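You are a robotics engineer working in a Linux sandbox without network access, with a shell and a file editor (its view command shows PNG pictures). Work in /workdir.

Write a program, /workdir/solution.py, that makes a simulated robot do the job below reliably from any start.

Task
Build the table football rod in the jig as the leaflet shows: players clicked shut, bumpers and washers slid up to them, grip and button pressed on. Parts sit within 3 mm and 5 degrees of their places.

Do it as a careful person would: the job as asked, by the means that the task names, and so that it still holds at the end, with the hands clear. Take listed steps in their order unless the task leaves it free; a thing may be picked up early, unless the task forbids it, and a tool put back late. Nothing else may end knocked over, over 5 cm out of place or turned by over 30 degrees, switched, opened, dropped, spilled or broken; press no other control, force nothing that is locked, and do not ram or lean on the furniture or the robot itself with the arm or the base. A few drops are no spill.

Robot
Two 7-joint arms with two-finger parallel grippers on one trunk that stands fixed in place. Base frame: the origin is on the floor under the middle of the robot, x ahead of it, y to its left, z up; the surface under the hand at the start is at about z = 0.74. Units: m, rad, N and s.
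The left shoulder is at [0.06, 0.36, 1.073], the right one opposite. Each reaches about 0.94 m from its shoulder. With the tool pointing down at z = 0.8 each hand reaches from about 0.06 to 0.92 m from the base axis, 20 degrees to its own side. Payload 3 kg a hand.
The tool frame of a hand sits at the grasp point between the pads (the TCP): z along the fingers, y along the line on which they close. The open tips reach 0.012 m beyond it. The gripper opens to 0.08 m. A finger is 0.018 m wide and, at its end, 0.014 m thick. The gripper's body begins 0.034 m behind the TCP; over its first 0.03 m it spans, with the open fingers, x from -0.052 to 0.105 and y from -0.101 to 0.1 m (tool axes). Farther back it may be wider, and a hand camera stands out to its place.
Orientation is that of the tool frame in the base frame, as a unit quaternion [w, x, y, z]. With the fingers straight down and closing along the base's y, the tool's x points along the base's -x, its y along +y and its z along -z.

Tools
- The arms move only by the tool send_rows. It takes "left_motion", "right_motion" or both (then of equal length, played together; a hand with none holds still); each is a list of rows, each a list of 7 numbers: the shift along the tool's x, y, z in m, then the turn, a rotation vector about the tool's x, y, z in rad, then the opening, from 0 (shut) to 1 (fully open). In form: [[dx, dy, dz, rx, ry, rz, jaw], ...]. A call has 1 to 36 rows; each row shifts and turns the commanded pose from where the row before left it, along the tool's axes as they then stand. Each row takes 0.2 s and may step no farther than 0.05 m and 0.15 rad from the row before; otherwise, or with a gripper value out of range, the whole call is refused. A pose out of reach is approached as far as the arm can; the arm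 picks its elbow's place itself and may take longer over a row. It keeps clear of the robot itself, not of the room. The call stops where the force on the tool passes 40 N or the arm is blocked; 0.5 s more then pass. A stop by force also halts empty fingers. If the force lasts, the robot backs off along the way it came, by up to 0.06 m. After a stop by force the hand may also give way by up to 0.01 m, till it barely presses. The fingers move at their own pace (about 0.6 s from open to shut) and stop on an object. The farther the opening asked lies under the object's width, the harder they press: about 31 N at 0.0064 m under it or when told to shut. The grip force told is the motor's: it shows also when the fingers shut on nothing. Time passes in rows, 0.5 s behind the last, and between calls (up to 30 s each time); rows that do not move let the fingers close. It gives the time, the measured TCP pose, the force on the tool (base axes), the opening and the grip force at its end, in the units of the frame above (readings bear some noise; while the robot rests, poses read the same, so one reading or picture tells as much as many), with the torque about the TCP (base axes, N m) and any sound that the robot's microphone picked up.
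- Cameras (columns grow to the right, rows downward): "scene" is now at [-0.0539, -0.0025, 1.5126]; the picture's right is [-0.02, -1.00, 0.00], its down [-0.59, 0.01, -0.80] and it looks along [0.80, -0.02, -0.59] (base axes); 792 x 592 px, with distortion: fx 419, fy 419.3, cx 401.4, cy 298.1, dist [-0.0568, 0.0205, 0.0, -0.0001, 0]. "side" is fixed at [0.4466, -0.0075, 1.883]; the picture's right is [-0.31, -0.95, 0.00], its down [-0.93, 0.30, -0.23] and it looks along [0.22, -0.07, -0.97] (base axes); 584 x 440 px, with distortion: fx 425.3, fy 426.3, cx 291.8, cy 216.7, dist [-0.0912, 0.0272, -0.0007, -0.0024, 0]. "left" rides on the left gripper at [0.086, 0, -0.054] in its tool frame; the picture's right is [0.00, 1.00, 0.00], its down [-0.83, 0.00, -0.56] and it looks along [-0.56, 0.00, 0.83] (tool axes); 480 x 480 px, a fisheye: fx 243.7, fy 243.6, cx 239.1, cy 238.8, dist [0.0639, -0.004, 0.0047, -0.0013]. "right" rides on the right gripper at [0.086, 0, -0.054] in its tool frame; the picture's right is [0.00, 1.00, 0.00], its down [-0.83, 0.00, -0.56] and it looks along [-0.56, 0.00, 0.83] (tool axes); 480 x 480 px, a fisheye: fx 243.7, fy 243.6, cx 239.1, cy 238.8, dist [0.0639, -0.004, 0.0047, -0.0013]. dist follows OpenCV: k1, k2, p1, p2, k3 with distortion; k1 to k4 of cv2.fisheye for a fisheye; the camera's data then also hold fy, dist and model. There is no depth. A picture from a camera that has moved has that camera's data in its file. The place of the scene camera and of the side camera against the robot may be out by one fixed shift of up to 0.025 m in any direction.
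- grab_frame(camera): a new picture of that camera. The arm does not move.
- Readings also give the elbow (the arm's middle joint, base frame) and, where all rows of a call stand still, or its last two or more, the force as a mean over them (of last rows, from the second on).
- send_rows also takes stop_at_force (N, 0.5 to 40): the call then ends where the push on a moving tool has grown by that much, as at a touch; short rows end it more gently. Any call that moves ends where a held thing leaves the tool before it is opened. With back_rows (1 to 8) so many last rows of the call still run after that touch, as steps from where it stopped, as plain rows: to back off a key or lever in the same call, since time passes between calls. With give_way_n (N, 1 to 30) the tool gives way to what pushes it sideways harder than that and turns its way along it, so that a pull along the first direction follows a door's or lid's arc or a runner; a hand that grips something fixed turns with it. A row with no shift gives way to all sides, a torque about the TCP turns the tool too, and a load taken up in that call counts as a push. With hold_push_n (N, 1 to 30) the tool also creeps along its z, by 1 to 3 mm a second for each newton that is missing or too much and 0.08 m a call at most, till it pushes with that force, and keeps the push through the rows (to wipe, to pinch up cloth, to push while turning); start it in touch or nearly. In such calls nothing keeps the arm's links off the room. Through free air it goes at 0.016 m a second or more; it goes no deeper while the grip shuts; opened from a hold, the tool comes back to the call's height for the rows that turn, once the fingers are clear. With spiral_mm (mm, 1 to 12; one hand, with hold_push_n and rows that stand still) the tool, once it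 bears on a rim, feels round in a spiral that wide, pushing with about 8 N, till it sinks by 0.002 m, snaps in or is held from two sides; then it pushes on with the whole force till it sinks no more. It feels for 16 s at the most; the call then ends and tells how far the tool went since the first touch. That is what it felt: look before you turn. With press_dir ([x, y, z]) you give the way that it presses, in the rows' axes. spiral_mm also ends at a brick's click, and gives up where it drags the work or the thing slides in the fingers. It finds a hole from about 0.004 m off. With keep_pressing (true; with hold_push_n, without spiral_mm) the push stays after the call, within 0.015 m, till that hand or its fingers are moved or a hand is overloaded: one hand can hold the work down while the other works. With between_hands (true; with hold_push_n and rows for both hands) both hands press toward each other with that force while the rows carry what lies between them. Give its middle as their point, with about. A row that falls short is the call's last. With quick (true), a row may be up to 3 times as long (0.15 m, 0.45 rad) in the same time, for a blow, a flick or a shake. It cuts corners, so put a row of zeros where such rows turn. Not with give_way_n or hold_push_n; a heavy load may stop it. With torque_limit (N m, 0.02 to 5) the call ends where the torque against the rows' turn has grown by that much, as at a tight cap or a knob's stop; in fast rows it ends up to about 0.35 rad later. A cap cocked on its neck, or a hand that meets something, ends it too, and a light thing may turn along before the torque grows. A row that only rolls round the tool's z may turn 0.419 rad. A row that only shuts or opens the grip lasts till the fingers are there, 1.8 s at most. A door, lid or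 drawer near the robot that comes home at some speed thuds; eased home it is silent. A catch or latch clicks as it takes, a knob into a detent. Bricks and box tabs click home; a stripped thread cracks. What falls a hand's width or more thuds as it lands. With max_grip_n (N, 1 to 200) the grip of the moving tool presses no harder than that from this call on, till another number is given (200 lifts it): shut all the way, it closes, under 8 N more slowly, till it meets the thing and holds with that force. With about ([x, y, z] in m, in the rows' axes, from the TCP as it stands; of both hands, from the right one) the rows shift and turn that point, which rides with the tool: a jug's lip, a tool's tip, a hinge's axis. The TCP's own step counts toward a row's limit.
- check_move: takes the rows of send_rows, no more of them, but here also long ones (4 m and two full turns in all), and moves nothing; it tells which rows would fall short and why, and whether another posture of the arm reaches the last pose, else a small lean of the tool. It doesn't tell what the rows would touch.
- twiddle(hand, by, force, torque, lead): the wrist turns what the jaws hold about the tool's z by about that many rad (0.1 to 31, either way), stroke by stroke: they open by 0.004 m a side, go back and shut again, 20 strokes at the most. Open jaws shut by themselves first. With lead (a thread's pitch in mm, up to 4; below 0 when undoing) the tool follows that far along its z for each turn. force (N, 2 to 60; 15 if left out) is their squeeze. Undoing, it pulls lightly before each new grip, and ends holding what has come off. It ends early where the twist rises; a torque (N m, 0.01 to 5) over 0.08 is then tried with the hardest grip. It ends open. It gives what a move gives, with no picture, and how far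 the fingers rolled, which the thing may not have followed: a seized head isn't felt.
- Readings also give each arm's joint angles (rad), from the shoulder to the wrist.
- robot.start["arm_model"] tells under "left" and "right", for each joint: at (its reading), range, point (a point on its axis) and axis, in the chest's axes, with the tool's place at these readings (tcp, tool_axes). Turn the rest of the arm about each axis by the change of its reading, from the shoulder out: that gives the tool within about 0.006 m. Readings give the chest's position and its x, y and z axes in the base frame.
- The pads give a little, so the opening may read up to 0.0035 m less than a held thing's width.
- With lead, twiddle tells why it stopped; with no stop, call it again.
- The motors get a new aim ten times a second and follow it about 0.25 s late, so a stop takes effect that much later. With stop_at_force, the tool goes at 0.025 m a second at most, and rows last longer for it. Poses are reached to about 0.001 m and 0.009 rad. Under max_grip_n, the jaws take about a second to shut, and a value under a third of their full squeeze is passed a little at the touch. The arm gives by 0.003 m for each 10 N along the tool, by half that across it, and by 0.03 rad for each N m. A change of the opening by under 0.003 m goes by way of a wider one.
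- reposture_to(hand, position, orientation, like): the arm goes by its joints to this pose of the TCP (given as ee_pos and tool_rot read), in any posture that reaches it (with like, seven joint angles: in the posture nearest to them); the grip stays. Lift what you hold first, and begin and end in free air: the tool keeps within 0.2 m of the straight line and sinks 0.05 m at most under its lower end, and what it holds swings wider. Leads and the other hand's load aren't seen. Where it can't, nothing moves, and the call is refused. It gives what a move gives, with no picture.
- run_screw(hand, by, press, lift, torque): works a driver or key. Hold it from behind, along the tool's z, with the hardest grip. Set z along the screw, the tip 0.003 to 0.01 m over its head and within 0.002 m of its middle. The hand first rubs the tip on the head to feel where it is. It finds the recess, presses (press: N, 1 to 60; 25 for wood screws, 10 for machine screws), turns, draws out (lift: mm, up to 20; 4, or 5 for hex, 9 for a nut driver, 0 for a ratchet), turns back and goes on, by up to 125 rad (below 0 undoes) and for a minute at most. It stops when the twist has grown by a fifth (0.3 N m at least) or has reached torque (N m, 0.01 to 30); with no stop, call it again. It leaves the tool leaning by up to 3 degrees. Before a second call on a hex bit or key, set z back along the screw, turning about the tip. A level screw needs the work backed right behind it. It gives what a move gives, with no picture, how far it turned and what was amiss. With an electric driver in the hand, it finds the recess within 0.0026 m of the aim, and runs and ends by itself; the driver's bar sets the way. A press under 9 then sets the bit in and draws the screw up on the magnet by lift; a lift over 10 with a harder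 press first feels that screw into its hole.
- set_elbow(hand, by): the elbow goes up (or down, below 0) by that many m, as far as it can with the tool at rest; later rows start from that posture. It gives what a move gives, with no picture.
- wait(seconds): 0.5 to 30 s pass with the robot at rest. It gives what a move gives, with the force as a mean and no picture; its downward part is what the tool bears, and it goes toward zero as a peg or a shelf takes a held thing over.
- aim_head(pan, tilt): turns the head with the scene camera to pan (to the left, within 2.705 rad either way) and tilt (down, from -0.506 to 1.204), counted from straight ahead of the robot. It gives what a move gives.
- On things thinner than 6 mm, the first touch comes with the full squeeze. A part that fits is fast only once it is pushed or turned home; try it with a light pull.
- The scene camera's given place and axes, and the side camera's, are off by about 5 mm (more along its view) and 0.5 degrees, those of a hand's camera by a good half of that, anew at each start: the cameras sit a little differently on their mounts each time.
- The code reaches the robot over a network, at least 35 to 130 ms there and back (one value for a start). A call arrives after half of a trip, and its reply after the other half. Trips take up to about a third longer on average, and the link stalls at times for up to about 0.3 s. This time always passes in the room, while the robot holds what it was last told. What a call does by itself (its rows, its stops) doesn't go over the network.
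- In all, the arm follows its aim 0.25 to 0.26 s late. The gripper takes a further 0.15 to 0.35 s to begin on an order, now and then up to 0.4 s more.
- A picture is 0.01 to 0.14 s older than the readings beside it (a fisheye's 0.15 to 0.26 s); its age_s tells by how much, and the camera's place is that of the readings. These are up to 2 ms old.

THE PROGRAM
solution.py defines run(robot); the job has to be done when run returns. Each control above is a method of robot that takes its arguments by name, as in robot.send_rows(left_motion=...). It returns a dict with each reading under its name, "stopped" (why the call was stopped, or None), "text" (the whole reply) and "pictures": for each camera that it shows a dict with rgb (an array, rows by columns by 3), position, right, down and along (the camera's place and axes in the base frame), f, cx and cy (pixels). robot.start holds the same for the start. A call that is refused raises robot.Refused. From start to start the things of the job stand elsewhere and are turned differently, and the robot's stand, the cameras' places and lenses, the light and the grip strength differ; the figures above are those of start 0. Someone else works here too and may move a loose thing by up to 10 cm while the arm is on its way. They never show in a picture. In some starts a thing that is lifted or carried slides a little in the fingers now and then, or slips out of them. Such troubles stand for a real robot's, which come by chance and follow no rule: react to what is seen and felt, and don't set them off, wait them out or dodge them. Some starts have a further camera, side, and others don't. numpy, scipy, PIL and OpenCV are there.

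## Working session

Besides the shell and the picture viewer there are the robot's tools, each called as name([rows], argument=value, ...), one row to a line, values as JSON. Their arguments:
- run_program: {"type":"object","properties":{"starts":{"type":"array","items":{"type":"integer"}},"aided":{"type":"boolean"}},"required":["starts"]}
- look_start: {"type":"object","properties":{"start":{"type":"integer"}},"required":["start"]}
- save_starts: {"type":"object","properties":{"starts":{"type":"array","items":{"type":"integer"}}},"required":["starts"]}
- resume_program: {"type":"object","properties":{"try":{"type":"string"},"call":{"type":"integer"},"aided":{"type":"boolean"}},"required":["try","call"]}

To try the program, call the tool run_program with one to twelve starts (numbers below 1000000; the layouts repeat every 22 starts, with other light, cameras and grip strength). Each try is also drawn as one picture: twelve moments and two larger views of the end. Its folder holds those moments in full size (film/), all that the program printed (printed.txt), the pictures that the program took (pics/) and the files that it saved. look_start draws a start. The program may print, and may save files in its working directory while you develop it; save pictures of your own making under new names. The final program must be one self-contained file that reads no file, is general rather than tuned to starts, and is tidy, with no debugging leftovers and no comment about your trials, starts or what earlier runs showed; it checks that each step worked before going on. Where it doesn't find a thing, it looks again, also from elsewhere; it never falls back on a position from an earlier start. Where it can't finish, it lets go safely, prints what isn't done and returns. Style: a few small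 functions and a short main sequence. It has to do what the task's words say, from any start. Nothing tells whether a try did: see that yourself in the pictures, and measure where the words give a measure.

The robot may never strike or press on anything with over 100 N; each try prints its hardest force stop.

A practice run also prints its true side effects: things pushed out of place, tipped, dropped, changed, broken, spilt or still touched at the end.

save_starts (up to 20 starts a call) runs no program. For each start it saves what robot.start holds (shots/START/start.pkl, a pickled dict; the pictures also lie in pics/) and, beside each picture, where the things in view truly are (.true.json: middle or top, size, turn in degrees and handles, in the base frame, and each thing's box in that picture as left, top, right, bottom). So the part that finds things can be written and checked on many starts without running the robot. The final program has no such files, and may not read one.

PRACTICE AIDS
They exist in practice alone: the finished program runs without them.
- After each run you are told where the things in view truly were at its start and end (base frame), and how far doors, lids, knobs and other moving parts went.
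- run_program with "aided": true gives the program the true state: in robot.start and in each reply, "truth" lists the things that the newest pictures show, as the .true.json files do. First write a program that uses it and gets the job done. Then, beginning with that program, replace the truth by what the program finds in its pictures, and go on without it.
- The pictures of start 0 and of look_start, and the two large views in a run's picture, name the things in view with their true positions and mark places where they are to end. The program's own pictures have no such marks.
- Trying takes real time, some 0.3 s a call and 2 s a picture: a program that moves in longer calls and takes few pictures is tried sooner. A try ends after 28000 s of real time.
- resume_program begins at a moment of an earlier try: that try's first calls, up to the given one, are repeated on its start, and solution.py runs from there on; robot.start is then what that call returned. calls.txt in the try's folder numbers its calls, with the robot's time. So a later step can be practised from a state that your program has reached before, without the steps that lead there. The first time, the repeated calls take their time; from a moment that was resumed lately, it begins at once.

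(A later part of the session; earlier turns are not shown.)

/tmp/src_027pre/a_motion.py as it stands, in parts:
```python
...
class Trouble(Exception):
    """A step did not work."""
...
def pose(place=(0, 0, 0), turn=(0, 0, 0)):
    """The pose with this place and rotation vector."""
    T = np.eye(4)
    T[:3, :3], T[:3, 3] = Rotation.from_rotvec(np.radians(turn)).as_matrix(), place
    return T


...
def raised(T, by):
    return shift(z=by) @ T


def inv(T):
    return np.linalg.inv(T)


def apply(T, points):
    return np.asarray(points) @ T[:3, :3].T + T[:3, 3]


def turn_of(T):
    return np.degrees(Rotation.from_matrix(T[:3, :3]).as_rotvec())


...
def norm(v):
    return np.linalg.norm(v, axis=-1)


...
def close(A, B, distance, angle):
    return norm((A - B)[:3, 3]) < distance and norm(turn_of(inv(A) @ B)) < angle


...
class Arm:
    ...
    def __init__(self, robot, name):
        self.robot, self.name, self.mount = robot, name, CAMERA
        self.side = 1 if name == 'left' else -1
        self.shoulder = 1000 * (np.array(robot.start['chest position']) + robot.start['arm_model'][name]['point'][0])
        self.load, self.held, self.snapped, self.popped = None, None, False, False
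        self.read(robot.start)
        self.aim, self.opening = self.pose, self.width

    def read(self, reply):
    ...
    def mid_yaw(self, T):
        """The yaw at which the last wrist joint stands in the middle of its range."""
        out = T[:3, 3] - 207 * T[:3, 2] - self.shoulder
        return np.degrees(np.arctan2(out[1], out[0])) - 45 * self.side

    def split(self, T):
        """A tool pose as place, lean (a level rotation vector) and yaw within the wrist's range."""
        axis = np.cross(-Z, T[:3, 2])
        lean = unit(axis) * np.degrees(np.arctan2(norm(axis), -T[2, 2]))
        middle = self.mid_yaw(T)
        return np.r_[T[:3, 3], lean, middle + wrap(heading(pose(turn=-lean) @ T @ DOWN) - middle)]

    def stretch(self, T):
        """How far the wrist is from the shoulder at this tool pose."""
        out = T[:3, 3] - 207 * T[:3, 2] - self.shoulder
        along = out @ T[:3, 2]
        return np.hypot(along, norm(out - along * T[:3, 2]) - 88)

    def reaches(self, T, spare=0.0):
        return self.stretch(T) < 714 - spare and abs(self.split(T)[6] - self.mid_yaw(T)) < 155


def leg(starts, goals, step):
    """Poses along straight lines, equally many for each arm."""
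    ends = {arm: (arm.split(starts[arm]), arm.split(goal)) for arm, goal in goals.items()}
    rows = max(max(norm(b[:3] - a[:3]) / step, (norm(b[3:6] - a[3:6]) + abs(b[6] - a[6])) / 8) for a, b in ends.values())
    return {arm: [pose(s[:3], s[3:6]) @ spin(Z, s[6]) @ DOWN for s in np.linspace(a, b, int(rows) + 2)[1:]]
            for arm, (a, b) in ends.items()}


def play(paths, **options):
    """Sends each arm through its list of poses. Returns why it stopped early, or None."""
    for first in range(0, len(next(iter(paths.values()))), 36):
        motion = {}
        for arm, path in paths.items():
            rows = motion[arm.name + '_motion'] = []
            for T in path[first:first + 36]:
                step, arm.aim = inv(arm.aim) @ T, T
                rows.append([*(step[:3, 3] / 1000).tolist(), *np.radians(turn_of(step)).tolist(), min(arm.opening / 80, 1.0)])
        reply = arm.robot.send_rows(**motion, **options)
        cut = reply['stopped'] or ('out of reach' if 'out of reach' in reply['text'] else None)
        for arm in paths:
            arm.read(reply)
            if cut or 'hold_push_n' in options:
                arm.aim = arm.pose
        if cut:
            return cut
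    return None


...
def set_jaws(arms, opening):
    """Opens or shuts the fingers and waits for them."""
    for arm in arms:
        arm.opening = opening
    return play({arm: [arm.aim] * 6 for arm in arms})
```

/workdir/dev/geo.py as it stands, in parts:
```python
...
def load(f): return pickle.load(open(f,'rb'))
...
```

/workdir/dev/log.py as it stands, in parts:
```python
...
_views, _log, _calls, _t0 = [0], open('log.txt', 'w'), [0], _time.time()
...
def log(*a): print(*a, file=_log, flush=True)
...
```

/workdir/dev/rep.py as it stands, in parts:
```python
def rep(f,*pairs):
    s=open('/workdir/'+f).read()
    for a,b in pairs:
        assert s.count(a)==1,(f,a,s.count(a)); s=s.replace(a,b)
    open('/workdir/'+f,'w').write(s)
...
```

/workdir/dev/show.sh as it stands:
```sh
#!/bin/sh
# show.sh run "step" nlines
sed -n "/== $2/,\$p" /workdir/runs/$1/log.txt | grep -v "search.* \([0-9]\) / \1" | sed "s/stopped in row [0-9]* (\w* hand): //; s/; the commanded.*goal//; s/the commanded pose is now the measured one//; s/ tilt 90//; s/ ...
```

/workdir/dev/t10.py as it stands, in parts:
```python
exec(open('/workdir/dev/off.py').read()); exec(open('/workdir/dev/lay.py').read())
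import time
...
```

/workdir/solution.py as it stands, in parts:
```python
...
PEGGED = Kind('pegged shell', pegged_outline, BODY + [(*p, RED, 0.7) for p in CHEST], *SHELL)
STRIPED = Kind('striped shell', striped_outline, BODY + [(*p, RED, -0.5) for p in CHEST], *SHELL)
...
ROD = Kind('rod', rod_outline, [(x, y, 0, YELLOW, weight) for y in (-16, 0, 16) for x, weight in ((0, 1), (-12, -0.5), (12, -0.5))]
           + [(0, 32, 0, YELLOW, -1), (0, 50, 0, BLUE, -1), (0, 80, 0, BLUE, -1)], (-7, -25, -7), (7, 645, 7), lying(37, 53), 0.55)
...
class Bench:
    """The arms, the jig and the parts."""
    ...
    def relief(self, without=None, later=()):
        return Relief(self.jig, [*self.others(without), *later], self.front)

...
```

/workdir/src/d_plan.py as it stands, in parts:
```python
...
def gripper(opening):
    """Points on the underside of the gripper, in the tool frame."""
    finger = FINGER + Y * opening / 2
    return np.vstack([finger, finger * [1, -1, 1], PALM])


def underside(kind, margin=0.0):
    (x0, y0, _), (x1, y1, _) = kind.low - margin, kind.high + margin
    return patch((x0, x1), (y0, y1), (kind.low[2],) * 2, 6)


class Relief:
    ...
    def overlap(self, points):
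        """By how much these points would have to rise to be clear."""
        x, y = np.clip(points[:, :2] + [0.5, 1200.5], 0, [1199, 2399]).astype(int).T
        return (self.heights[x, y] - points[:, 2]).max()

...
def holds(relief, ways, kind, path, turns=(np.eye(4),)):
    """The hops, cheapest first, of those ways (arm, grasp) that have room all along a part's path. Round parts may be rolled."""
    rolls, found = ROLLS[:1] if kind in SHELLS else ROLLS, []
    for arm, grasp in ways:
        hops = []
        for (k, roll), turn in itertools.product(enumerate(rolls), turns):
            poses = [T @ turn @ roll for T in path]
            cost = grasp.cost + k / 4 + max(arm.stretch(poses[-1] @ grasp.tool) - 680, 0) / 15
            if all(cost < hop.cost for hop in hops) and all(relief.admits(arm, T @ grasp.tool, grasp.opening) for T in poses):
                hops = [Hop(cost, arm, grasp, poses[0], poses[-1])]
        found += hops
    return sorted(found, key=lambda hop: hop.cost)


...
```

run_program(starts=[1,9,14,17,19], aided=true)

```text
start 1: the program ran to its end; ended at 1199 s after 702 calls; force stops 0; side effects: none; picture: runs/028_start1/film.png
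truly, at the start (base frame, m): steel rod middle [0.905, -0.13, 0.777], turned 90.0 degrees; pegged player shell middle [0.624, 0.179, 0.749], turned -34.0 degrees; pegged player shell middle [0.841, 0.239, 0.749], turned 170.0 degrees; pegged player shell middle [0.646, 0.299, 0.749], turned -73.0 degrees; rubber bumper middle [0.639, 0.005, 0.763], turned 0.0 degrees; nylon washer middle [0.641, 0.056, 0.763], turned -180.0 degrees; rubber bumper middle [0.639, -0.265, 0.763], turned 0.0 degrees; nylon washer middle [0.642, -0.316, 0.763], turned -180.0 degrees; striped player shell middle [0.58, -0.186, 0.746], turned -178.0 degrees; striped player shell middle [0.854, -0.471, 0.746], turned -109.0 degrees; striped player shell middle [0.709, -0.524, 0.746], turned -115.0 degrees; wooden grip middle [0.641, -0.1, 0.762], turned 180.0 degrees; end button middle [0.641, -0.199, 0.761], turned 134.0 degrees
truly, at the end (base frame, m): steel rod middle [0.81, -0.164, 0.793], turned 174.0 degrees; pegged player shell middle [0.787, -0.299, 0.789], turned -89.0 degrees; pegged player shell middle [0.787, 0.04, 0.789], turned -90.0 degrees; pegged player shell middle [0.787, -0.129, 0.789], turned -89.0 degrees; rubber bumper middle [0.81, 0.069, 0.792], turned 0.0 degrees; nylon washer middle [0.81, 0.085, 0.792], turned -179.0 degrees; rubber bumper middle [0.81, -0.328, 0.792], turned 180.0 degrees; nylon washer middle [0.81, -0.344, 0.792], turned 180.0 degrees; striped player shell middle [0.787, 0.04, 0.8], turned -90.0 degrees; striped player shell middle [0.787, -0.299, 0.8], turned -89.0 degrees; striped player shell middle [0.787, -0.129, 0.8], turned -89.0 degrees; wooden grip middle [0.81, -0.502, 0.793], turned -180.0 degrees; end button middle [0.81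, -0.552, 0.793], turned -180.0 degrees; floor fan vanes middle [0.45, 0.764, 0.99], turned to 0.0 degrees (shut 0.0, open 180.0)
truly, parts that move: floor fan vanes turns from 0 (shut) to 180 (open) degrees: 0 at the start, 0 to 0 on the way, 0 at the end
right bumper: injected drop
grip: injected drop
button: injected drop
The rod is built.

start 9: the program ran to its end; ended at 802 s after 399 calls; force stops 0; side effects: none; picture: runs/028_start9/film.png
truly, at the start (base frame, m): steel rod middle [0.905, 0.07, 0.777], turned 90.0 degrees; pegged player shell middle [0.642, 0.355, 0.749], turned 176.0 degrees; pegged player shell middle [0.756, 0.527, 0.749], turned -90.0 degrees; pegged player shell middle [0.786, 0.399, 0.749], turned -117.0 degrees; rubber bumper middle [0.639, 0.205, 0.763], turned 0.0 degrees; nylon washer middle [0.641, 0.256, 0.763], turned -180.0 degrees; rubber bumper middle [0.639, -0.065, 0.763], turned 0.0 degrees; nylon washer middle [0.641, -0.116, 0.763], turned -180.0 degrees; striped player shell middle [0.611, -0.205, 0.746], turned -100.0 degrees; striped player shell middle [0.806, -0.285, 0.746], turned -177.0 degrees; striped player shell middle [0.627, -0.379, 0.746], turned 158.0 degrees; wooden grip middle [0.641, 0.1, 0.762], turned 180.0 degrees; end button middle [0.641, 0.001, 0.761], turned 134.0 degrees
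truly, at the end (base frame, m): steel rod middle [0.81, 0.035, 0.793], turned 86.0 degrees; pegged player shell middle [0.788, -0.1, 0.789], turned -90.0 degrees; pegged player shell middle [0.787, 0.24, 0.789], turned -90.0 degrees; pegged player shell middle [0.788, 0.07, 0.789], turned -90.0 degrees; rubber bumper middle [0.639, 0.205, 0.763], turned 0.0 degrees; nylon washer middle [0.641, 0.256, 0.763], turned 180.0 degrees; rubber bumper middle [0.638, -0.092, 0.764], turned 80.0 degrees; nylon washer middle [0.641, -0.118, 0.763], turned 117.0 degrees; striped player shell middle [0.788, -0.1, 0.8], turned -90.0 degrees; striped player shell middle [0.788, 0.07, 0.8], turned -90.0 degrees; striped player shell middle [0.787, 0.24, 0.8], turned -90.0 degrees; wooden grip middle [0.641, 0.1, 0.762], turned 180.0 degrees; end button middle [0.641, 0.001, 0.761], turned 134.0 degrees
right bumper: injected drop
right bumper: there is no room to handle the bumper
right bumper: the bumper is not where it was
right bumper: the bumper is not where it was
right bumper: there is no room to handle the bumper
right bumper: the bumper is not where it was
Not done: right bumper, left bumper, right washer, left washer, grip, button, last check of the left washer, last check of the right washer

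start 14: the program ran to its end; ended at 1131 s after 565 calls; force stops 0; side effects: none; picture: runs/028_start14/film.png
truly, at the start (base frame, m): steel rod middle [0.905, -0.18, 0.777], turned 90.0 degrees; pegged player shell middle [0.871, 0.162, 0.749], turned -65.0 degrees; pegged player shell middle [0.67, 0.215, 0.749], turned -101.0 degrees; pegged player shell middle [0.68, 0.113, 0.749], turned -81.0 degrees; rubber bumper middle [0.639, -0.045, 0.763], turned 0.0 degrees; nylon washer middle [0.641, 0.006, 0.763], turned -180.0 degrees; rubber bumper middle [0.639, -0.315, 0.763], turned 0.0 degrees; nylon washer middle [0.642, -0.366, 0.763], turned -180.0 degrees; striped player shell middle [0.682, -0.612, 0.746], turned -94.0 degrees; striped player shell middle [0.687, -0.49, 0.746], turned -137.0 degrees; striped player shell middle [0.832, -0.498, 0.746], turned -171.0 degrees; wooden grip middle [0.641, -0.15, 0.762], turned 180.0 degrees; end button middle [0.641, -0.249, 0.761], turned 134.0 degrees
truly, at the end (base frame, m): steel rod middle [0.81, -0.213, 0.793], turned 6.0 degrees; pegged player shell middle [0.787, -0.009, 0.789], turned -89.0 degrees; pegged player shell middle [0.787, -0.179, 0.789], turned -89.0 degrees; pegged player shell middle [0.788, -0.349, 0.789], turned -89.0 degrees; rubber bumper middle [0.811, -0.378, 0.792], turned 0.0 degrees; nylon washer middle [0.641, 0.006, 0.763], turned -180.0 degrees; rubber bumper middle [0.782, -0.562, 0.752], turned -120.0 degrees; nylon washer middle [0.642, -0.366, 0.763], turned -180.0 degrees; striped player shell middle [0.787, -0.009, 0.8], turned -88.0 degrees; striped player shell middle [0.788, -0.349, 0.8], turned -89.0 degrees; striped player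 shell middle [0.787, -0.179, 0.8], turned -89.0 degrees; wooden grip middle [0.641, -0.15, 0.762], turned 180.0 degrees; end button middle [0.641, -0.249, 0.761], turned 134.0 degrees; floor fan vanes middle [0.45, 0.714, 0.99], turned to 0.0 degrees (shut 0.0, open 180.0)
truly, parts that move: floor fan vanes turns from 0 (shut) to 180 (open) degrees: 0 at the start, 0 to 0 on the way, 0 at the end
right bumper: injected drop
left bumper: out of reach
left bumper: there is no room to handle the bumper
left bumper: out of reach
left bumper: out of reach
left bumper: out of reach
left bumper: out of reach
Not done: left bumper, right washer, left washer, grip, button, last check of the left washer, last check of the right washer

start 17: the program ran to its end; ended at 1468 s after 840 calls; force stops 0; side effects: rod button on the floor; picture: runs/028_start17/film.png
truly, at the start (base frame, m): steel rod middle [0.905, 0.07, 0.777], turned 90.0 degrees; pegged player shell middle [0.744, 0.343, 0.749], turned -115.0 degrees; pegged player shell middle [0.79, 0.566, 0.749], turned 126.0 degrees; pegged player shell middle [0.694, 0.462, 0.749], turned 74.0 degrees; rubber bumper middle [0.638, 0.205, 0.763], turned 0.0 degrees; nylon washer middle [0.641, 0.256, 0.763], turned -180.0 degrees; rubber bumper middle [0.639, -0.065, 0.763], turned 0.0 degrees; nylon washer middle [0.642, -0.116, 0.763], turned -180.0 degrees; striped player shell middle [0.677, -0.223, 0.746], turned -131.0 degrees; striped player shell middle [0.796, -0.379, 0.746], turned 122.0 degrees; striped player shell middle [0.671, -0.387, 0.746], turned 16.0 degrees; wooden grip middle [0.641, 0.1, 0.762], turned 180.0 degrees; end button middle [0.641, 0.001, 0.761],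 turned 134.0 degrees
truly, at the end (base frame, m): steel rod middle [0.81, 0.037, 0.793], turned 1.0 degrees; pegged player shell middle [0.787, 0.241, 0.789], turned -89.0 degrees; pegged player shell middle [0.788, -0.099, 0.789], turned -89.0 degrees; pegged player shell middle [0.787, 0.071, 0.789], turned -89.0 degrees; rubber bumper middle [0.81, 0.272, 0.792], turned -180.0 degrees; nylon washer middle [0.81, 0.288, 0.792], turned 0.0 degrees; rubber bumper middle [0.811, -0.128, 0.792], turned 0.0 degrees; nylon washer middle [0.81, -0.144, 0.792], turned 0.0 degrees; striped player shell middle [0.788, -0.099, 0.8], turned -89.0 degrees; striped player shell middle [0.787, 0.071, 0.8], turned -88.0 degrees; striped player shell middle [0.787, 0.241, 0.8], turned -89.0 degrees; wooden grip middle [0.811, -0.301, 0.793], turned 175.0 degrees; end button middle [-5.128, 0.435, 0.01], turned 22.0 degrees; floor fan vanes middle [0.45, 0.964, 0.99], turned to 0.0 degrees (shut 0.0, open 180.0)
truly, parts that move: floor fan vanes turns from 0 (shut) to 180 (open) degrees: 0 at the start, 0 to 0 on the way, 0 at the end
right washer: injected drop
grip: injected drop
grip: the fingers did not close on the grip
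button: injected drop
button: no button is to be seen
button: no button is to be seen
button: there is no room to handle the button
button: no button is to be seen
button: no button is to be seen
Not done: button, last check of the left washer, last check of the right washer

start 19: the program ran to its end; ended at 1257 s after 695 calls; force stops 0; side effects: rod grip on the floor; picture: runs/028_start19/film.png
truly, at the start (base frame, m): steel rod middle [0.905, -0.08, 0.777], turned 90.0 degrees; pegged player shell middle [0.676, 0.249, 0.749], turned 58.0 degrees; pegged player shell middle [0.824, 0.246, 0.749], turned 179.0 degrees; pegged player shell middle [0.752, 0.445, 0.749], turned 100.0 degrees; rubber bumper middle [0.639, 0.055, 0.763], turned 0.0 degrees; nylon washer middle [0.641, 0.106, 0.763], turned -180.0 degrees; rubber bumper middle [0.639, -0.215, 0.763], turned 0.0 degrees; nylon washer middle [0.641, -0.266, 0.763], turned -180.0 degrees; striped player shell middle [0.685, -0.339, 0.746], turned -99.0 degrees; striped player shell middle [0.782, -0.445, 0.747], turned -99.0 degrees; striped player shell middle [0.7, -0.577, 0.746], turned -145.0 degrees; wooden grip middle [0.641, -0.05, 0.762], turned 180.0 degrees; end button middle [0.641, -0.149, 0.761], turned 134.0 degrees
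truly, at the end (base frame, m): steel rod middle [0.81, -0.116, 0.793], turned 159.0 degrees; pegged player shell middle [0.787, -0.081, 0.789], turned -90.0 degrees; pegged player shell middle [0.787, -0.25, 0.789], turned -90.0 degrees; pegged player shell middle [0.787, 0.089, 0.789], turned -90.0 degrees; rubber bumper middle [0.809, 0.119, 0.792], turned 0.0 degrees; nylon washer middle [0.81, -0.295, 0.792], turned 180.0 degrees; rubber bumper middle [0.81, -0.279, 0.792], turned 0.0 degrees; nylon washer middle [0.809, 0.134, 0.792], turned -180.0 degrees; striped player shell middle [0.787, 0.089, 0.8], turned -90.0 degrees; striped player shell middle [0.787, -0.25, 0.8], turned -90.0 degrees; striped player shell middle [0.787, -0.081, 0.8], turned -90.0 degrees; wooden grip middle [0.096, 1.184, 0.015], turned -88.0 degrees; end button middle [0.641, -0.149, 0.761], turned 134.0 degrees; floor fan vanes middle [0.45, 0.813, 0.99], turned to 0.0 degrees (shut 0.0, open 180.0)
truly, parts that move: floor fan vanes turns from 0 (shut) to 180 (open) degrees: 0 at the start, 0 to 0 on the way, 0 at the end
right washer: injected drop
grip: injected drop
grip: no grip is to be seen
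grip: no grip is to be seen
grip: no grip is to be seen
grip: no grip is to be seen
grip: no grip is to be seen
Not done: grip, button, last check of the left washer, last check of the right washer
```

```bash
cd /workdir; sh dev/show.sh 028_start14 "left bumper" 32 230 | grep -v creep; echo; sh dev/show.sh 028_start9 "right bumper" 30 170 | grep -v creep; echo;  sh dev/show.sh 028_start17 "grip" 70 170 | grep -v creep;  echo;  sh dev/show.sh 028_start19 "grip" 10 170 | grep -v creep
```

```text
== left bumper (call 387, real 842s) [-15 54 18 71 -17 58 -85] [-12 17 -7 107 2 56 -20]
 fit bumper [v075] q1.00 [779.5 -562.2 751.7] d [0.1 -0.4 -0.4 -0. -0. -0. ] err [-0.5 -0.2 -0.3] tilt 0
 fit bumper [v075, v076] q1.00 [779.5 -562.2 751.8] d [0.2 0.2 -0.4 -0. -0. -0. ] err [-0.5 -0.2 -0.2] tilt 0
 hop right via cost 21.1 open 46 [779. -562. 765. -0. -0. 0. 45.] -> [562. -200. 755. -0. -90. 0. 180.]
 q r [-73. 69. 65. 132. -164. 45. -26.] [right hand out of reach, approached as far as the arm can: row 21 (row 21: joint 5 at its end (1 is at the shoulder); short by 0.008 m and 0.052 rad)]
 c400 t701 r [640.7 -331.8 820.6] w29.3 F [-0.4 1. -0.3] {} out of reach 
## left bumper: out of reach
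 state1
 c407 t714 r [780.2 -562.1 765. ] w29.3 F [-0.3 -0.8 0.4] {stop_a: 5} STOP 
 c408 t716 r [780.2 -561.9 765. ] w29.3 F [0.2 -0.4 -0.6] {stop_a: 5} STOP 
 gap 0.2
## unwound right [-82. 52. 81. 103. -54. 76. 14.] [-18. 17. -1. 107. -0. 56. -18.] [651.5 -558.1 998.3]
 fit bumper [v081] q0.29 [776.3 -561.3 756.5] d [1.5 -0.5 -6.2 -0. -0. 0.3] err [-4.7 0.7 4.5] tilt 0
## left bumper: there is no room to handle the bumper
 state2
 fit bumper [v090] q1.00 [781.2 -562.2 751.9] d [0.2 -0.7 -0.3 -0. -0. -0. ] err [0.2 -0.2 -0.1] tilt 0
 fit bumper [v090, v091] q1.00 [781.2 -562.2 751.7] d [0.1 0.2 -0.4 -0.1 0. -0. ] err [0.2 -0.2 -0.3] tilt 0
 hop right via cost 21.1 open 46 [781. -562. 765. -0. -0. 0. 45.] -> [562. -200. 755. -0. -90. 0. 180.]
 q r [-71. 66. 65. 132. -164. 45. -23.] [right hand out of reach, approached as far as the arm can: row 21 (row 21: joint 5 at its end (1 is at the shoulder); short by 0.006 m and 0.035 rad)]
 c449 t839 r [642.2 -327.6 821.8] w29.2 F [0.2 -0.6 -0.3] {} out of reach 
## left bumper: out of reach
 state3
 c456 t852 r [781.5 -562. 764.8] w28.9 F [0.2 0.3 -0.9] {stop_a: 5} STOP 
 c457 t854 r [781.6 -562.1 764.8] w28.9 F [0.8 0.8 -0.4] {stop_a: 5} STOP 
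 gap -0.1
## unwound right [-82. 50. 80. 104. -52. 74. 12.] [-18. 17. -1. 107. 0. 56. -19.] [648.7 -559.4 1000.6]
 fit bumper [v096] q0.27 [776.6 -561. 758.1] d [1.4 -0.7 -4.6 -0. -0. 0. ] err [-5.4 1. 6.1] tilt 0
 fit bumper [v097] q1.00 [781.6 -561.7 751.9] d [-0.4 0.3 -0.2 0. 0. 0. ] err [-0.4 0.3 -0.1] tilt 0

== right bumper (call 294, real 592s) [-7 17 -13 107 4 56 -21] [19 49 -14 75 13 58 3]
 fit bumper [v060] q0.88 [638.2 -63.6 760.4] d [-0.8 1.4 -2. 0. -0. -0.2] err [-0.8 1.4 -2.6] 
 fit bumper [v060, v061] q0.86 [638.3 -64.4 761.7] d [0.2 0.7 -0.8 0.1 -0. -0. ] err [-0.7 0.6 -1.3] 
 hop right last cost 0.2 open 46 [638. -65. 768. -0. -5. 0. 90.] -> [810. -280. 798. -0. 0. 0. 90.]
## inject drop bumper row 1 of 13 [690.9 -166.2 811.6]
## right bumper: injected drop
 state0
 search grip v062 8 0 / 1
 fit bumper [v074] q0.54 [638.1 -90.5 761.3] d [-0.3 1.3 -1.2 -0. 0. -3.8] err [0.1 1.5 -2.7] tilt 163
## right bumper: there is no room to handle the bumper
 state1
 fit bumper [v083] q0.48 [638.2 -91.6 761.9] d [-0. 0.3 -0.5 -0. -0. 1.2] err [0.2 0.4 -2.1] tilt 163
 search bumper v083 1 0 / 1
## right bumper: the bumper is not where it was
 state2
 fit bumper [v088] q0.54 [637.2 -88.3 758.7] d [-1.4 4.4 -3.7 0. -0. -3.9] err [-0.8 3.7 -5.3] tilt 163
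 search bumper v088 1 0 / 1
## right bumper: the bumper is not where it was
 state3
 fit bumper [v097] q0.52 [637.9 -89.9 760.7] d [-0.3 1.6 -1.7 -0. 0. -4.7] err [-0.1 2.1 -3.3] tilt 163
## right bumper: there is no room to handle the bumper
 state4
 fit bumper [v102] q0.46 [637.6 -92.5 764. ] d [-1.1 -0.5 1.5 -0. 0. -2.7] err [-0.4 -0.5 -0. ] tilt 163
 fit bumper [v103] q0.52 [637.7 -89. 759.3] d [-0.5 2.2 -3.2 -0. 0. -4.9] err [-0.3 3. -4.7] tilt 163
 search bumper v103 1 0 / 1
## right bumper: the bumper is not where it was
 state5
== parking (call 398, real 1126s) [7 23 20 109 -14 46 -55] [-1 18 -19 107 7 57 -23]
## Not done: right bumper, left bumper, right washer, left washer, grip, button, last check of the left washer, last check of the right washer

== grip (call 612, real 1273s) [-2 18 -18 107 7 56 -23] [-19 58 37 71 -35 62 -70]
 fit grip [v098] q0.72 [642.3 99.3 762.7] d [1.4 0.6 0.7 0. 0. 0.6] err [1.3 -0.7 0.7] 
 fit grip [v098, v099] q0.68 [641.6 100.1 761.5] d [-1. 0.3 -0.5 0.7 0. 0.7] err [0.6 0.1 -0.5] 
 hop right last cost 0.0 open 46 [642. 115. 768. -0. 0. 0. 90.] -> [810. -283. 799. -0. 0. 0. 90.]
## inject drop grip row 2 of 20 [671. 9.9 839.5]
## grip: injected drop
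 state1
 fit grip [v104] q0.80 [673.1 104.6 752.9] d [0.8 6.5 -5.2 0.4 0. 0.6] err [0.1 0.6 -1.1] 
 fit grip [v104, v105] q0.79 [673.1 104.5 752.9] d [0.2 1.2 -1.6 0.8 0. -0. ] err [0.1 0.5 -1.1] 
 hop right via cost 18.0 open 45 [672. 136. 764. 0. -5. 0. 90.] -> [712. -217. 764. 0. 0. -0. 135.]
## grip: the fingers did not close on the grip
 state2
 fit grip [v114] q0.97 [676.2 105.4 751.7] d [-0.4 1.7 -2.7 0.6 -0. 0.2] err [0.2 0.4 -2.3] 
 fit grip [v114, v115] q0.91 [676.4 105.3 752.2] d [0.3 1.7 -2.2 1. -0. -0. ] err [0.4 0.3 -1.8] 
 hop left via cost 16.8 open 45 [677. 136. 764. 0. -0. 0. 88.] -> [612. -160. 764. 0. 0. -0. -180.]
 c672 t1150 l [678.5 136.9 766.2] w45.5 F [0.5 -0.2 0.3] {stop_a: 6} STOP 
 fit grip [v116] q0.90 [645. -159.2 780.4] d [0.9 0.1 -1.8 -0. -0.6 0. ] err [-0. -0.2 -1.6] 
 gap -1.1
 fit grip [v117] q0.94 [645.7 -164. 752.8] d [0.1 -3.7 -1.6 0. 0.5 -0.2] err [-0.3 -0. -2.2] 
 fit grip [v117, v118] q0.95 [645.7 -164. 753. ] d [-1.2 0. -1.5 0. 0.9 0.1] err [-0.3 0. -2. ] 
 hop right last cost 0.0 open 46 [632. -164. 760. -0. -0. 0. 180.] -> [810. -283. 799. -0. 0. 0. 90.]
 fit grip [v119] q0.86 [780.9 -367.7 794.1] d [1.1 -0. -0.6 -0. -1. 0.6] err [-0.1 0.3 -0.9] 
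 c722 t1241 r [811. -286.3 798.2] w28.0 F [-1.4 -5.6 -0.4] {stop_a: 8} snap
 thread True [0.9 55.7 -0.9] of 58.0
 fit grip [v120, v121] q0.60 [810.9 -300.1 791.7] d [0.9 2.7 -1.3 -0.2 -0. 0.2] err [-0.1 0.9 -1.3] 
== button (call 728, real 1561s) [1 51 -2 73 1 56 -91] [-40 18 23 107 -8 56 -13]
 fit button [v122] q0.75 [641.1 -0.5 759.1] d [0.2 2.1 -1.7 0. -0. -0.3] err [0.2 2.5 -1.6] tilt 94
 fit button [v122, v123] q0.76 [640.9 -1.8 760.7] d [-0.2 0.2 -0.1 0. 0. 0.4] err [-0.1 1.2 -0.1] tilt 94
 hop right last cost 0.0 open 46 [641. -9. 768. 4. 0. -0. 90.] -> [810. -358. 801. -0. 0. 0. 90.]
## inject drop button row 4 of 16 [718.4 -216.4 819.5]
 c744 t1272 r [719. -216.4 819.2] w0.0 F [-0.4 -0.8 0.1] {} thud, thud
## button: injected drop
 state3
 search button v124 4 0 / 1
 search button v124 12 0 / 1
## button: no button is to be seen
 state4
 search button v136 4 0 / 1
 search button v136 12 0 / 1
## button: no button is to be seen
 state5
## button: there is no room to handle the button
 state6
 search button v152 8 0 / 1
 search button v152 12 0 / 1
## button: no button is to be seen
 state7
 search button v164 8 0 / 1
 search button v164 12 0 / 1
## button: no button is to be seen
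 state8
== parking (call 839, real 1831s) [7 24 -22 98 10 59 -18] [-21 31 45 96 -24 63 30]
## Not done: button, last check of the left washer, last check of the right washer

== grip (call 572, real 1089s) [-18 16 -1 108 0 56 -19] [8 56 13 67 -14 55 -68]
 fit grip [v091] q0.67 [642.6 -50.3 762.7] d [1.6 0.8 0.4 0.2 0. 2. ] err [1.6 -0.3 0.7] 
 fit grip [v091, v092] q0.60 [642.3 -49.9 762.2] d [-0. 0. -0.1 0.1 0. 0.7] err [1.3 0.1 0.2] 
 hop right last cost 0.0 open 46 [643. -35. 768. -0. 0. 0. 90.] -> [810. -433. 799. -0. 0. 0. 90.]
## inject drop grip row 0 of 20 [653.2 -70.2 839.2]
 c587 t926 r [653.4 -70.8 839.1] w0.1 F [0.3 0.3 0.3] {} thud
## grip: injected drop
 state1
 search grip v093 4 0 / 1
```

```bash
cd /workdir && cat > /tmp/e.py <<'EOF'
exec(open('dev/rep.py').read())
rep('src/a_motion.py',
('''self.popped = None, None, False, False
''','''self.popped, self.missed = None, None, False, False, []
'''),
('''    def reaches(self, T, spare=0.0):
        return self.stretch(T) < 714 - spare and abs(self.split(T)[6] - self.mid_yaw(T)) < 155
''','''    def reaches(self, T):
        return self.stretch(T) < 714 and abs(self.split(T)[6] - self.mid_yaw(T)) < 155

    def strain(self, T):
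        """The cost of a pose near the end of the arm's reach, or near one that it has fallen short of."""
        return max(self.stretch(T) - 680, 0) / 15 + 10 * sum(close(T, missed, 150, 25) for missed in self.missed)
'''),
('''        for arm in paths:
            arm.read(reply)
''','''        for arm, path in paths.items():
            arm.read(reply)
            if cut == 'out of reach':
                arm.missed.append(path[-1])
'''))
rep('src/d_plan.py',('max(arm.stretch(poses[-1] @ grasp.tool) - 680, 0) / 15','arm.strain(poses[-1] @ grasp.tool)'))
rep('dev/off.py',("self.side = 1 if","self.missed = []; self.side = 1 if"))
EOF
python3 /tmp/e.py; grep -n "spare" src/*.py
cat > dev/x_drop3.py <<'EOF'

# ---- practice only: lets go of some loads in mid-carry
_rng, _todrop = [None], []
_glide = Bench.glide
def _dropping_glide(bench, goals):
    arm = next(iter(goals))
    if arm.load and arm.load.kind in _todrop and norm((goals[arm] - arm.aim)[:2, 3]) > 30 and _rng[0].random() < (1 if arm.load.kind is ROD else 0.6):
        _todrop.remove(arm.load.kind); share = _rng[0].uniform(0.05, 0.95); rise = 0
        for a, path in leg({a: a.aim for a in goals}, goals, 15).items():
            points = np.vstack([gripper(a.width), apply(a.held, underside(a.load.kind))])
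            rise = max(rise, bench.relief().overlap(np.vstack([apply(T, points) for T in [a.aim] + path])) + 15)
        paths = {a: [a.aim] for a in goals}
        for G in {a: raised(a.aim, rise) for a in goals}, {a: raised(g, rise) for a, g in goals.items()}, goals:
            for a, poses in leg({a: p[-1] for a, p in paths.items()}, G, 40).items(): paths[a] += poses + poses[-1:]
        n = len(paths[arm]) - 1; first = min(max(int(share * n) - 2, 0), 30); motion = {}
        droppers = [list(goals)[_rng[0].integers(len(goals))]]
        for a in goals:
            rows = motion[a.name + '_motion'] = []
            for k, T in enumerate(paths[a][1:first + 5]):
                step, a.aim = inv(a.aim) @ T, T
                rows.append([*(step[:3, 3] / 1000).tolist(), *np.radians(turn_of(step)).tolist(), (a.width + 8) / 80 if k >= first and a in droppers else 0.0])
        reply = arm.robot.send_rows(**motion); _calls[0] += 1
        for a in goals: a.read(reply); a.aim = a.pose
        log('## inject drop', arm.load.kind.name, f'row {first} of {n}', droppers[0].name, droppers[0].pose[:3, 3])
        set_jaws(droppers, 0)
        raise Trouble('injected drop')
    return _glide(bench, goals)
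Bench.glide = _dropping_glide
_leaflet = leaflet
def leaflet(b): return _leaflet(b)[:8]
_run = run
def run(robot):
    _rng[0] = np.random.default_rng(int(abs(robot.start['left_ee_pos'][1]) * 1e4))
    _todrop[:] = [PEGGED, STRIPED, STRIPED, ROD if _rng[0].random() < 0.5 else PEGGED]
    _run(robot)
EOF
cat src/[a-z]_*.py dev/log.py dev/x_drop3.py > solution.py; python3 -c "import ast;ast.parse(open('solution.py').read())"
```

```text
(no output)
```

run_program(starts=[0,2,3,4,5,7], aided=true)

```text
start 0: the program ran to its end; ended at 752 s after 257 calls; force stops 0; side effects: none; picture: runs/029_start0/film.png
truly, at the start (base frame, m): steel rod middle [0.905, -0.13, 0.777], turned 90.0 degrees; pegged player shell middle [0.641, 0.116, 0.749], turned -115.0 degrees; pegged player shell middle [0.776, 0.279, 0.749], turned 8.0 degrees; pegged player shell middle [0.672, 0.287, 0.749], turned 170.0 degrees; rubber bumper middle [0.639, 0.005, 0.763], turned 0.0 degrees; nylon washer middle [0.641, 0.056, 0.763], turned -180.0 degrees; rubber bumper middle [0.639, -0.265, 0.763], turned 0.0 degrees; nylon washer middle [0.642, -0.316, 0.763], turned -180.0 degrees; striped player shell middle [0.714, -0.464, 0.746], turned -2.0 degrees; striped player shell middle [0.624, -0.427, 0.746], turned -24.0 degrees; striped player shell middle [0.766, -0.668, 0.746], turned 107.0 degrees; wooden grip middle [0.641, -0.1, 0.762], turned 180.0 degrees; end button middle [0.641, -0.199, 0.761], turned 134.0 degrees
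truly, at the end (base frame, m): steel rod middle [0.905, -0.13, 0.777], turned 90.0 degrees; pegged player shell middle [0.726, -0.224, 0.763], turned 49.0 degrees; pegged player shell middle [0.776, 0.279, 0.749], turned 8.0 degrees; pegged player shell middle [0.672, 0.287, 0.749], turned 170.0 degrees; rubber bumper middle [0.639, 0.005, 0.763], turned 0.0 degrees; nylon washer middle [0.641, 0.056, 0.763], turned -180.0 degrees; rubber bumper middle [0.639, -0.265, 0.763], turned 0.0 degrees; nylon washer middle [0.642, -0.316, 0.763], turned -180.0 degrees; striped player shell middle [0.791, -0.224, 0.761], turned 62.0 degrees; striped player shell middle [0.787, -0.3, 0.786], turned -90.0 degrees; striped player shell middle [0.785, -0.303, 0.799], turned -91.0 degrees; wooden grip middle [0.641, -0.1, 0.762], turned 180.0 degrees; end button middle [0.641, -0.199, 0.761], turned 134.0 degrees; floor fan vanes middle [0.45, 0.764, 0.99], turned to 0.0 degrees (shut 0.0, open 180.0)
truly, parts that move: floor fan vanes turns from 0 (shut) to 180 (open) degrees: 0 at the start, 0 to 0 on the way, 0 at the end
right pegged shell: injected drop
right pegged shell: the pegged shell has not gone home
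right pegged shell: the pegged shell has not gone home
right pegged shell: the pegged shell has not gone home
right pegged shell: the fingers met something on the way to the pegged shell
right pegged shell: stopped in row 1 (right hand): the held thing left the tool; the commanded pose is now the measured one
Not done: right pegged shell, middle pegged shell, left pegged shell, room for the rod, rod, right striped shell, middle striped shell, left striped shell

start 2: the program ran to its end; ended at 904 s after 445 calls; force stops 0; side effects: none; picture: runs/029_start2/film.png
truly, at the start (base frame, m): steel rod middle [0.905, -0.13, 0.777], turned 90.0 degrees; pegged player shell middle [0.755, 0.308, 0.749], turned -121.0 degrees; pegged player shell middle [0.818, 0.18, 0.749], turned 39.0 degrees; pegged player shell middle [0.636, 0.201, 0.749], turned 114.0 degrees; rubber bumper middle [0.639, 0.005, 0.763], turned 0.0 degrees; nylon washer middle [0.641, 0.056, 0.763], turned -180.0 degrees; rubber bumper middle [0.639, -0.265, 0.763], turned 0.0 degrees; nylon washer middle [0.642, -0.316, 0.763], turned -180.0 degrees; striped player shell middle [0.641, -0.568, 0.746], turned 122.0 degrees; striped player shell middle [0.635, -0.415, 0.746], turned 110.0 degrees; striped player shell middle [0.863, -0.47, 0.746], turned 0.0 degrees; wooden grip middle [0.641, -0.1, 0.762], turned 180.0 degrees; end button middle [0.641, -0.199, 0.761], turned 134.0 degrees
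truly, at the end (base frame, m): steel rod middle [0.895, -0.135, 0.764], turned -89.0 degrees; pegged player shell middle [0.788, -0.13, 0.789], turned -90.0 degrees; pegged player shell middle [0.828, 0.13, 0.755], turned -1.0 degrees; pegged player shell middle [0.787, -0.3, 0.789], turned -90.0 degrees; rubber bumper middle [0.639, 0.005, 0.763], turned 0.0 degrees; nylon washer middle [0.641, 0.056, 0.763], turned -180.0 degrees; rubber bumper middle [0.639, -0.265, 0.763], turned 0.0 degrees; nylon washer middle [0.642, -0.316, 0.763], turned -180.0 degrees; striped player shell middle [0.641, -0.568, 0.746], turned 122.0 degrees; striped player shell middle [0.635, -0.415, 0.746], turned 110.0 degrees; striped player shell middle [0.722, -0.48, 0.747], turned -90.0 degrees; wooden grip middle [0.641, -0.1, 0.762], turned 180.0 degrees; end button middle [0.641, -0.199, 0.761], turned 134.0 degrees; floor fan vanes middle [0.45, 0.764, 0.99], turned to 0.0 degrees (shut 0.0, open 180.0)
truly, parts that move: floor fan vanes turns from 0 (shut) to 180 (open) degrees: 0 at the start, 0 to 0 on the way, 0 at the end
right pegged shell: injected drop
room for the rod: injected drop
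room for the rod: injected drop
rod: injected drop
rod: the fingers did not close on the rod
rod: the fingers did not close on the rod
rod: the fingers did not close on the rod
rod: the fingers did not close on the rod
rod: the fingers did not close on the rod
Not done: rod, right striped shell, middle striped shell, left striped shell

start 3: the program ran to its end; ended at 831 s after 320 calls; force stops 1, the hardest at 43 N; side effects: none; picture: runs/029_start3/film.png
truly, at the start (base frame, m): steel rod middle [0.905, -0.13, 0.777], turned 90.0 degrees; pegged player shell middle [0.798, 0.188, 0.749], turned 44.0 degrees; pegged player shell middle [0.582, 0.144, 0.749], turned 172.0 degrees; pegged player shell middle [0.703, 0.351, 0.749], turned -69.0 degrees; rubber bumper middle [0.639, 0.005, 0.763], turned 0.0 degrees; nylon washer middle [0.641, 0.056, 0.763], turned -180.0 degrees; rubber bumper middle [0.639, -0.265, 0.763], turned 0.0 degrees; nylon washer middle [0.642, -0.316, 0.763], turned -180.0 degrees; striped player shell middle [0.811, -0.45, 0.746], turned -133.0 degrees; striped player shell middle [0.635, -0.422, 0.746], turned -62.0 degrees; striped player shell middle [0.664, -0.571, 0.746], turned -162.0 degrees; wooden grip middle [0.641, -0.1, 0.762], turned 180.0 degrees; end button middle [0.641, -0.199, 0.761], turned 134.0 degrees
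truly, at the end (base frame, m): steel rod middle [0.905, -0.13, 0.777], turned 90.0 degrees; pegged player shell middle [0.791, -0.128, 0.828], turned -90.0 degrees; pegged player shell middle [0.788, -0.3, 0.789], turned -91.0 degrees; pegged player shell middle [0.652, 0.174, 0.749], turned -90.0 degrees; rubber bumper middle [0.639, 0.005, 0.763], turned 0.0 degrees; nylon washer middle [0.641, 0.056, 0.763], turned -180.0 degrees; rubber bumper middle [0.639, -0.265, 0.763], turned 0.0 degrees; nylon washer middle [0.642, -0.316, 0.763], turned -180.0 degrees; striped player shell middle [0.79, -0.127, 0.799], turned -95.0 degrees; striped player shell middle [0.791, -0.132, 0.812], turned -90.0 degrees; striped player shell middle [0.787, -0.13, 0.786], turned -91.0 degrees; wooden grip middle [0.641, -0.1, 0.762], turned 180.0 degrees; end button middle [0.641, -0.199, 0.761], turned 134.0 degrees; floor fan vanes middle [0.45, 0.764, 0.99], turned to 0.0 degrees (shut 0.0, open 180.0)
truly, parts that move: floor fan vanes turns from 0 (shut) to 180 (open) degrees: 0 at the start, 0 to 0 on the way, 0 at the end
middle pegged shell: injected drop
middle pegged shell: the pegged shell has not gone home
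middle pegged shell: the pegged shell has not gone home
middle pegged shell: the pegged shell has not gone home
middle pegged shell: the pegged shell has not gone home
middle pegged shell: the pegged shell is not where it was
Not done: middle pegged shell, left pegged shell, room for the rod, rod, right striped shell, middle striped shell, left striped shell

start 4: the program ran to its end; ended at 1168 s after 493 calls; force stops 0; side effects: none; picture: runs/029_start4/film.png
truly, at the start (base frame, m): steel rod middle [0.905, -0.13, 0.777], turned 90.0 degrees; pegged player shell middle [0.625, 0.165, 0.749], turned -24.0 degrees; pegged player shell middle [0.75, 0.197, 0.749], turned -139.0 degrees; pegged player shell middle [0.717, 0.352, 0.749], turned 24.0 degrees; rubber bumper middle [0.639, 0.005, 0.763], turned 0.0 degrees; nylon washer middle [0.641, 0.056, 0.763], turned -180.0 degrees; rubber bumper middle [0.639, -0.265, 0.763], turned 0.0 degrees; nylon washer middle [0.641, -0.316, 0.763], turned -180.0 degrees; striped player shell middle [0.72, -0.406, 0.746], turned -89.0 degrees; striped player shell middle [0.581, -0.426, 0.746], turned 164.0 degrees; striped player shell middle [0.723, -0.616, 0.746], turned 28.0 degrees; wooden grip middle [0.641, -0.1, 0.762], turned 180.0 degrees; end button middle [0.641, -0.199, 0.761], turned 134.0 degrees
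truly, at the end (base frame, m): steel rod middle [0.81, -0.164, 0.793], turned 136.0 degrees; pegged player shell middle [0.787, -0.3, 0.789], turned -90.0 degrees; pegged player shell middle [0.787, -0.13, 0.789], turned -90.0 degrees; pegged player shell middle [0.787, 0.04, 0.789], turned -90.0 degrees; rubber bumper middle [0.639, 0.005, 0.763], turned 0.0 degrees; nylon washer middle [0.641, 0.056, 0.763], turned 180.0 degrees; rubber bumper middle [0.639, -0.265, 0.763], turned 0.0 degrees; nylon washer middle [0.641, -0.316, 0.763], turned -179.0 degrees; striped player shell middle [0.787, -0.13, 0.8], turned -90.0 degrees; striped player shell middle [0.665, -0.35, 0.753], turned 101.0 degrees; striped player shell middle [0.787, -0.3, 0.8], turned -90.0 degrees; wooden grip middle [0.641, -0.1, 0.762], turned 180.0 degrees; end button middle [0.641, -0.199, 0.761], turned 134.0 degrees; floor fan vanes middle [0.45, 0.763, 0.99], turned to 0.0 degrees (shut 0.0, open 180.0)
truly, parts that move: floor fan vanes turns from 0 (shut) to 180 (open) degrees: 0 at the start, 0 to 0 on the way, 0 at the end
middle pegged shell: injected drop
rod: injected drop
right striped shell: injected drop
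middle striped shell: injected drop
left striped shell: no striped shell is to be seen
left striped shell: no striped shell is to be seen
left striped shell: no striped shell is to be seen
left striped shell: no striped shell is to be seen
left striped shell: no striped shell is to be seen
left striped shell: no striped shell is to be seen
Not done: left striped shell

start 5: the program ran to its end; ended at 650 s after 233 calls; force stops 0; side effects: none; picture: runs/029_start5/film.png
truly, at the start (base frame, m): steel rod middle [0.905, -0.13, 0.777], turned 90.0 degrees; pegged player shell middle [0.751, 0.304, 0.749], turned -146.0 degrees; pegged player shell middle [0.631, 0.144, 0.749], turned 146.0 degrees; pegged player shell middle [0.61, 0.331, 0.749], turned 22.0 degrees; rubber bumper middle [0.639, 0.005, 0.763], turned 0.0 degrees; nylon washer middle [0.641, 0.056, 0.763], turned -180.0 degrees; rubber bumper middle [0.639, -0.265, 0.763], turned 0.0 degrees; nylon washer middle [0.642, -0.316, 0.763], turned -180.0 degrees; striped player shell middle [0.641, -0.435, 0.747], turned -87.0 degrees; striped player shell middle [0.643, -0.578, 0.746], turned -140.0 degrees; striped player shell middle [0.791, -0.497, 0.746], turned -174.0 degrees; wooden grip middle [0.641, -0.1, 0.762], turned 180.0 degrees; end button middle [0.641, -0.199, 0.761], turned 134.0 degrees
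truly, at the end (base frame, m): steel rod middle [0.905, -0.13, 0.777], turned 90.0 degrees; pegged player shell middle [0.751, 0.304, 0.749], turned -146.0 degrees; pegged player shell middle [0.724, -0.184, 0.763], turned -68.0 degrees; pegged player shell middle [0.61, 0.331, 0.749], turned 22.0 degrees; rubber bumper middle [0.639, 0.005, 0.763], turned 0.0 degrees; nylon washer middle [0.641, 0.056, 0.763], turned -180.0 degrees; rubber bumper middle [0.639, -0.265, 0.763], turned 0.0 degrees; nylon washer middle [0.642, -0.316, 0.763], turned -180.0 degrees; striped player shell middle [0.792, -0.219, 0.761], turned 86.0 degrees; striped player shell middle [0.791, -0.301, 0.8], turned -91.0 degrees; striped player shell middle [0.787, -0.3, 0.786], turned -91.0 degrees; wooden grip middle [0.641, -0.1, 0.762], turned 180.0 degrees; end button middle [0.641, -0.199, 0.761], turned 134.0 degrees; floor fan vanes middle [0.45, 0.764, 0.99], turned to 0.0 degrees (shut 0.0, open 180.0)
truly, parts that move: floor fan vanes turns from 0 (shut) to 180 (open) degrees: 0 at the start, 0 to 0 on the way, 0 at the end
right pegged shell: injected drop
right pegged shell: injected drop
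right pegged shell: the pegged shell has not gone home
right pegged shell: the pegged shell has not gone home
right pegged shell: the pegged shell has not gone home
right pegged shell: the fingers met something on the way to the pegged shell
Not done: right pegged shell, middle pegged shell, left pegged shell, room for the rod, rod, right striped shell, middle striped shell, left striped shell

start 7: the program ran to its end; ended at 797 s after 408 calls; force stops 1, the hardest at 40 N; side effects: none; picture: runs/029_start7/film.png
truly, at the start (base frame, m): steel rod middle [0.905, -0.18, 0.777], turned 90.0 degrees; pegged player shell middle [0.706, 0.077, 0.749], turned -67.0 degrees; pegged player shell middle [0.729, 0.199, 0.749], turned -91.0 degrees; pegged player shell middle [0.682, 0.312, 0.749], turned -11.0 degrees; rubber bumper middle [0.639, -0.045, 0.763], turned 0.0 degrees; nylon washer middle [0.641, 0.006, 0.763], turned -180.0 degrees; rubber bumper middle [0.639, -0.315, 0.763], turned 0.0 degrees; nylon washer middle [0.642, -0.366, 0.763], turned -180.0 degrees; striped player shell middle [0.738, -0.544, 0.746], turned 80.0 degrees; striped player shell middle [0.609, -0.481, 0.746], turned 162.0 degrees; striped player shell middle [0.745, -0.643, 0.746], turned 84.0 degrees; wooden grip middle [0.641, -0.15, 0.762], turned 180.0 degrees; end button middle [0.641, -0.249, 0.761], turned 134.0 degrees
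truly, at the end (base frame, m): steel rod middle [0.81, -0.214, 0.793], turned 82.0 degrees; pegged player shell middle [0.788, -0.01, 0.789], turned -90.0 degrees; pegged player shell middle [0.787, -0.349, 0.789], turned -90.0 degrees; pegged player shell middle [0.788, -0.179, 0.789], turned -90.0 degrees; rubber bumper middle [0.639, -0.045, 0.763], turned 0.0 degrees; nylon washer middle [0.641, 0.006, 0.763], turned -180.0 degrees; rubber bumper middle [0.639, -0.315, 0.763], turned 0.0 degrees; nylon washer middle [0.642, -0.366, 0.763], turned -180.0 degrees; striped player shell middle [0.788, -0.01, 0.8], turned -90.0 degrees; striped player shell middle [0.787, -0.349, 0.8], turned -90.0 degrees; striped player shell middle [0.788, -0.179, 0.8], turned -90.0 degrees; wooden grip middle [0.641, -0.15, 0.762], turned 180.0 degrees; end button middle [0.641, -0.249, 0.761], turned 134.0 degrees; floor fan vanes middle [0.45, 0.714, 0.99], turned to 0.0 degrees (shut 0.0, open 180.0)
truly, parts that move: floor fan vanes turns from 0 (shut) to 180 (open) degrees: 0 at the start, 0 to 0 on the way, 0 at the end
right pegged shell: injected drop
rod: injected drop
rod: the rod is not where it was
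left striped shell: injected drop
left striped shell: injected drop
The rod is built.
```

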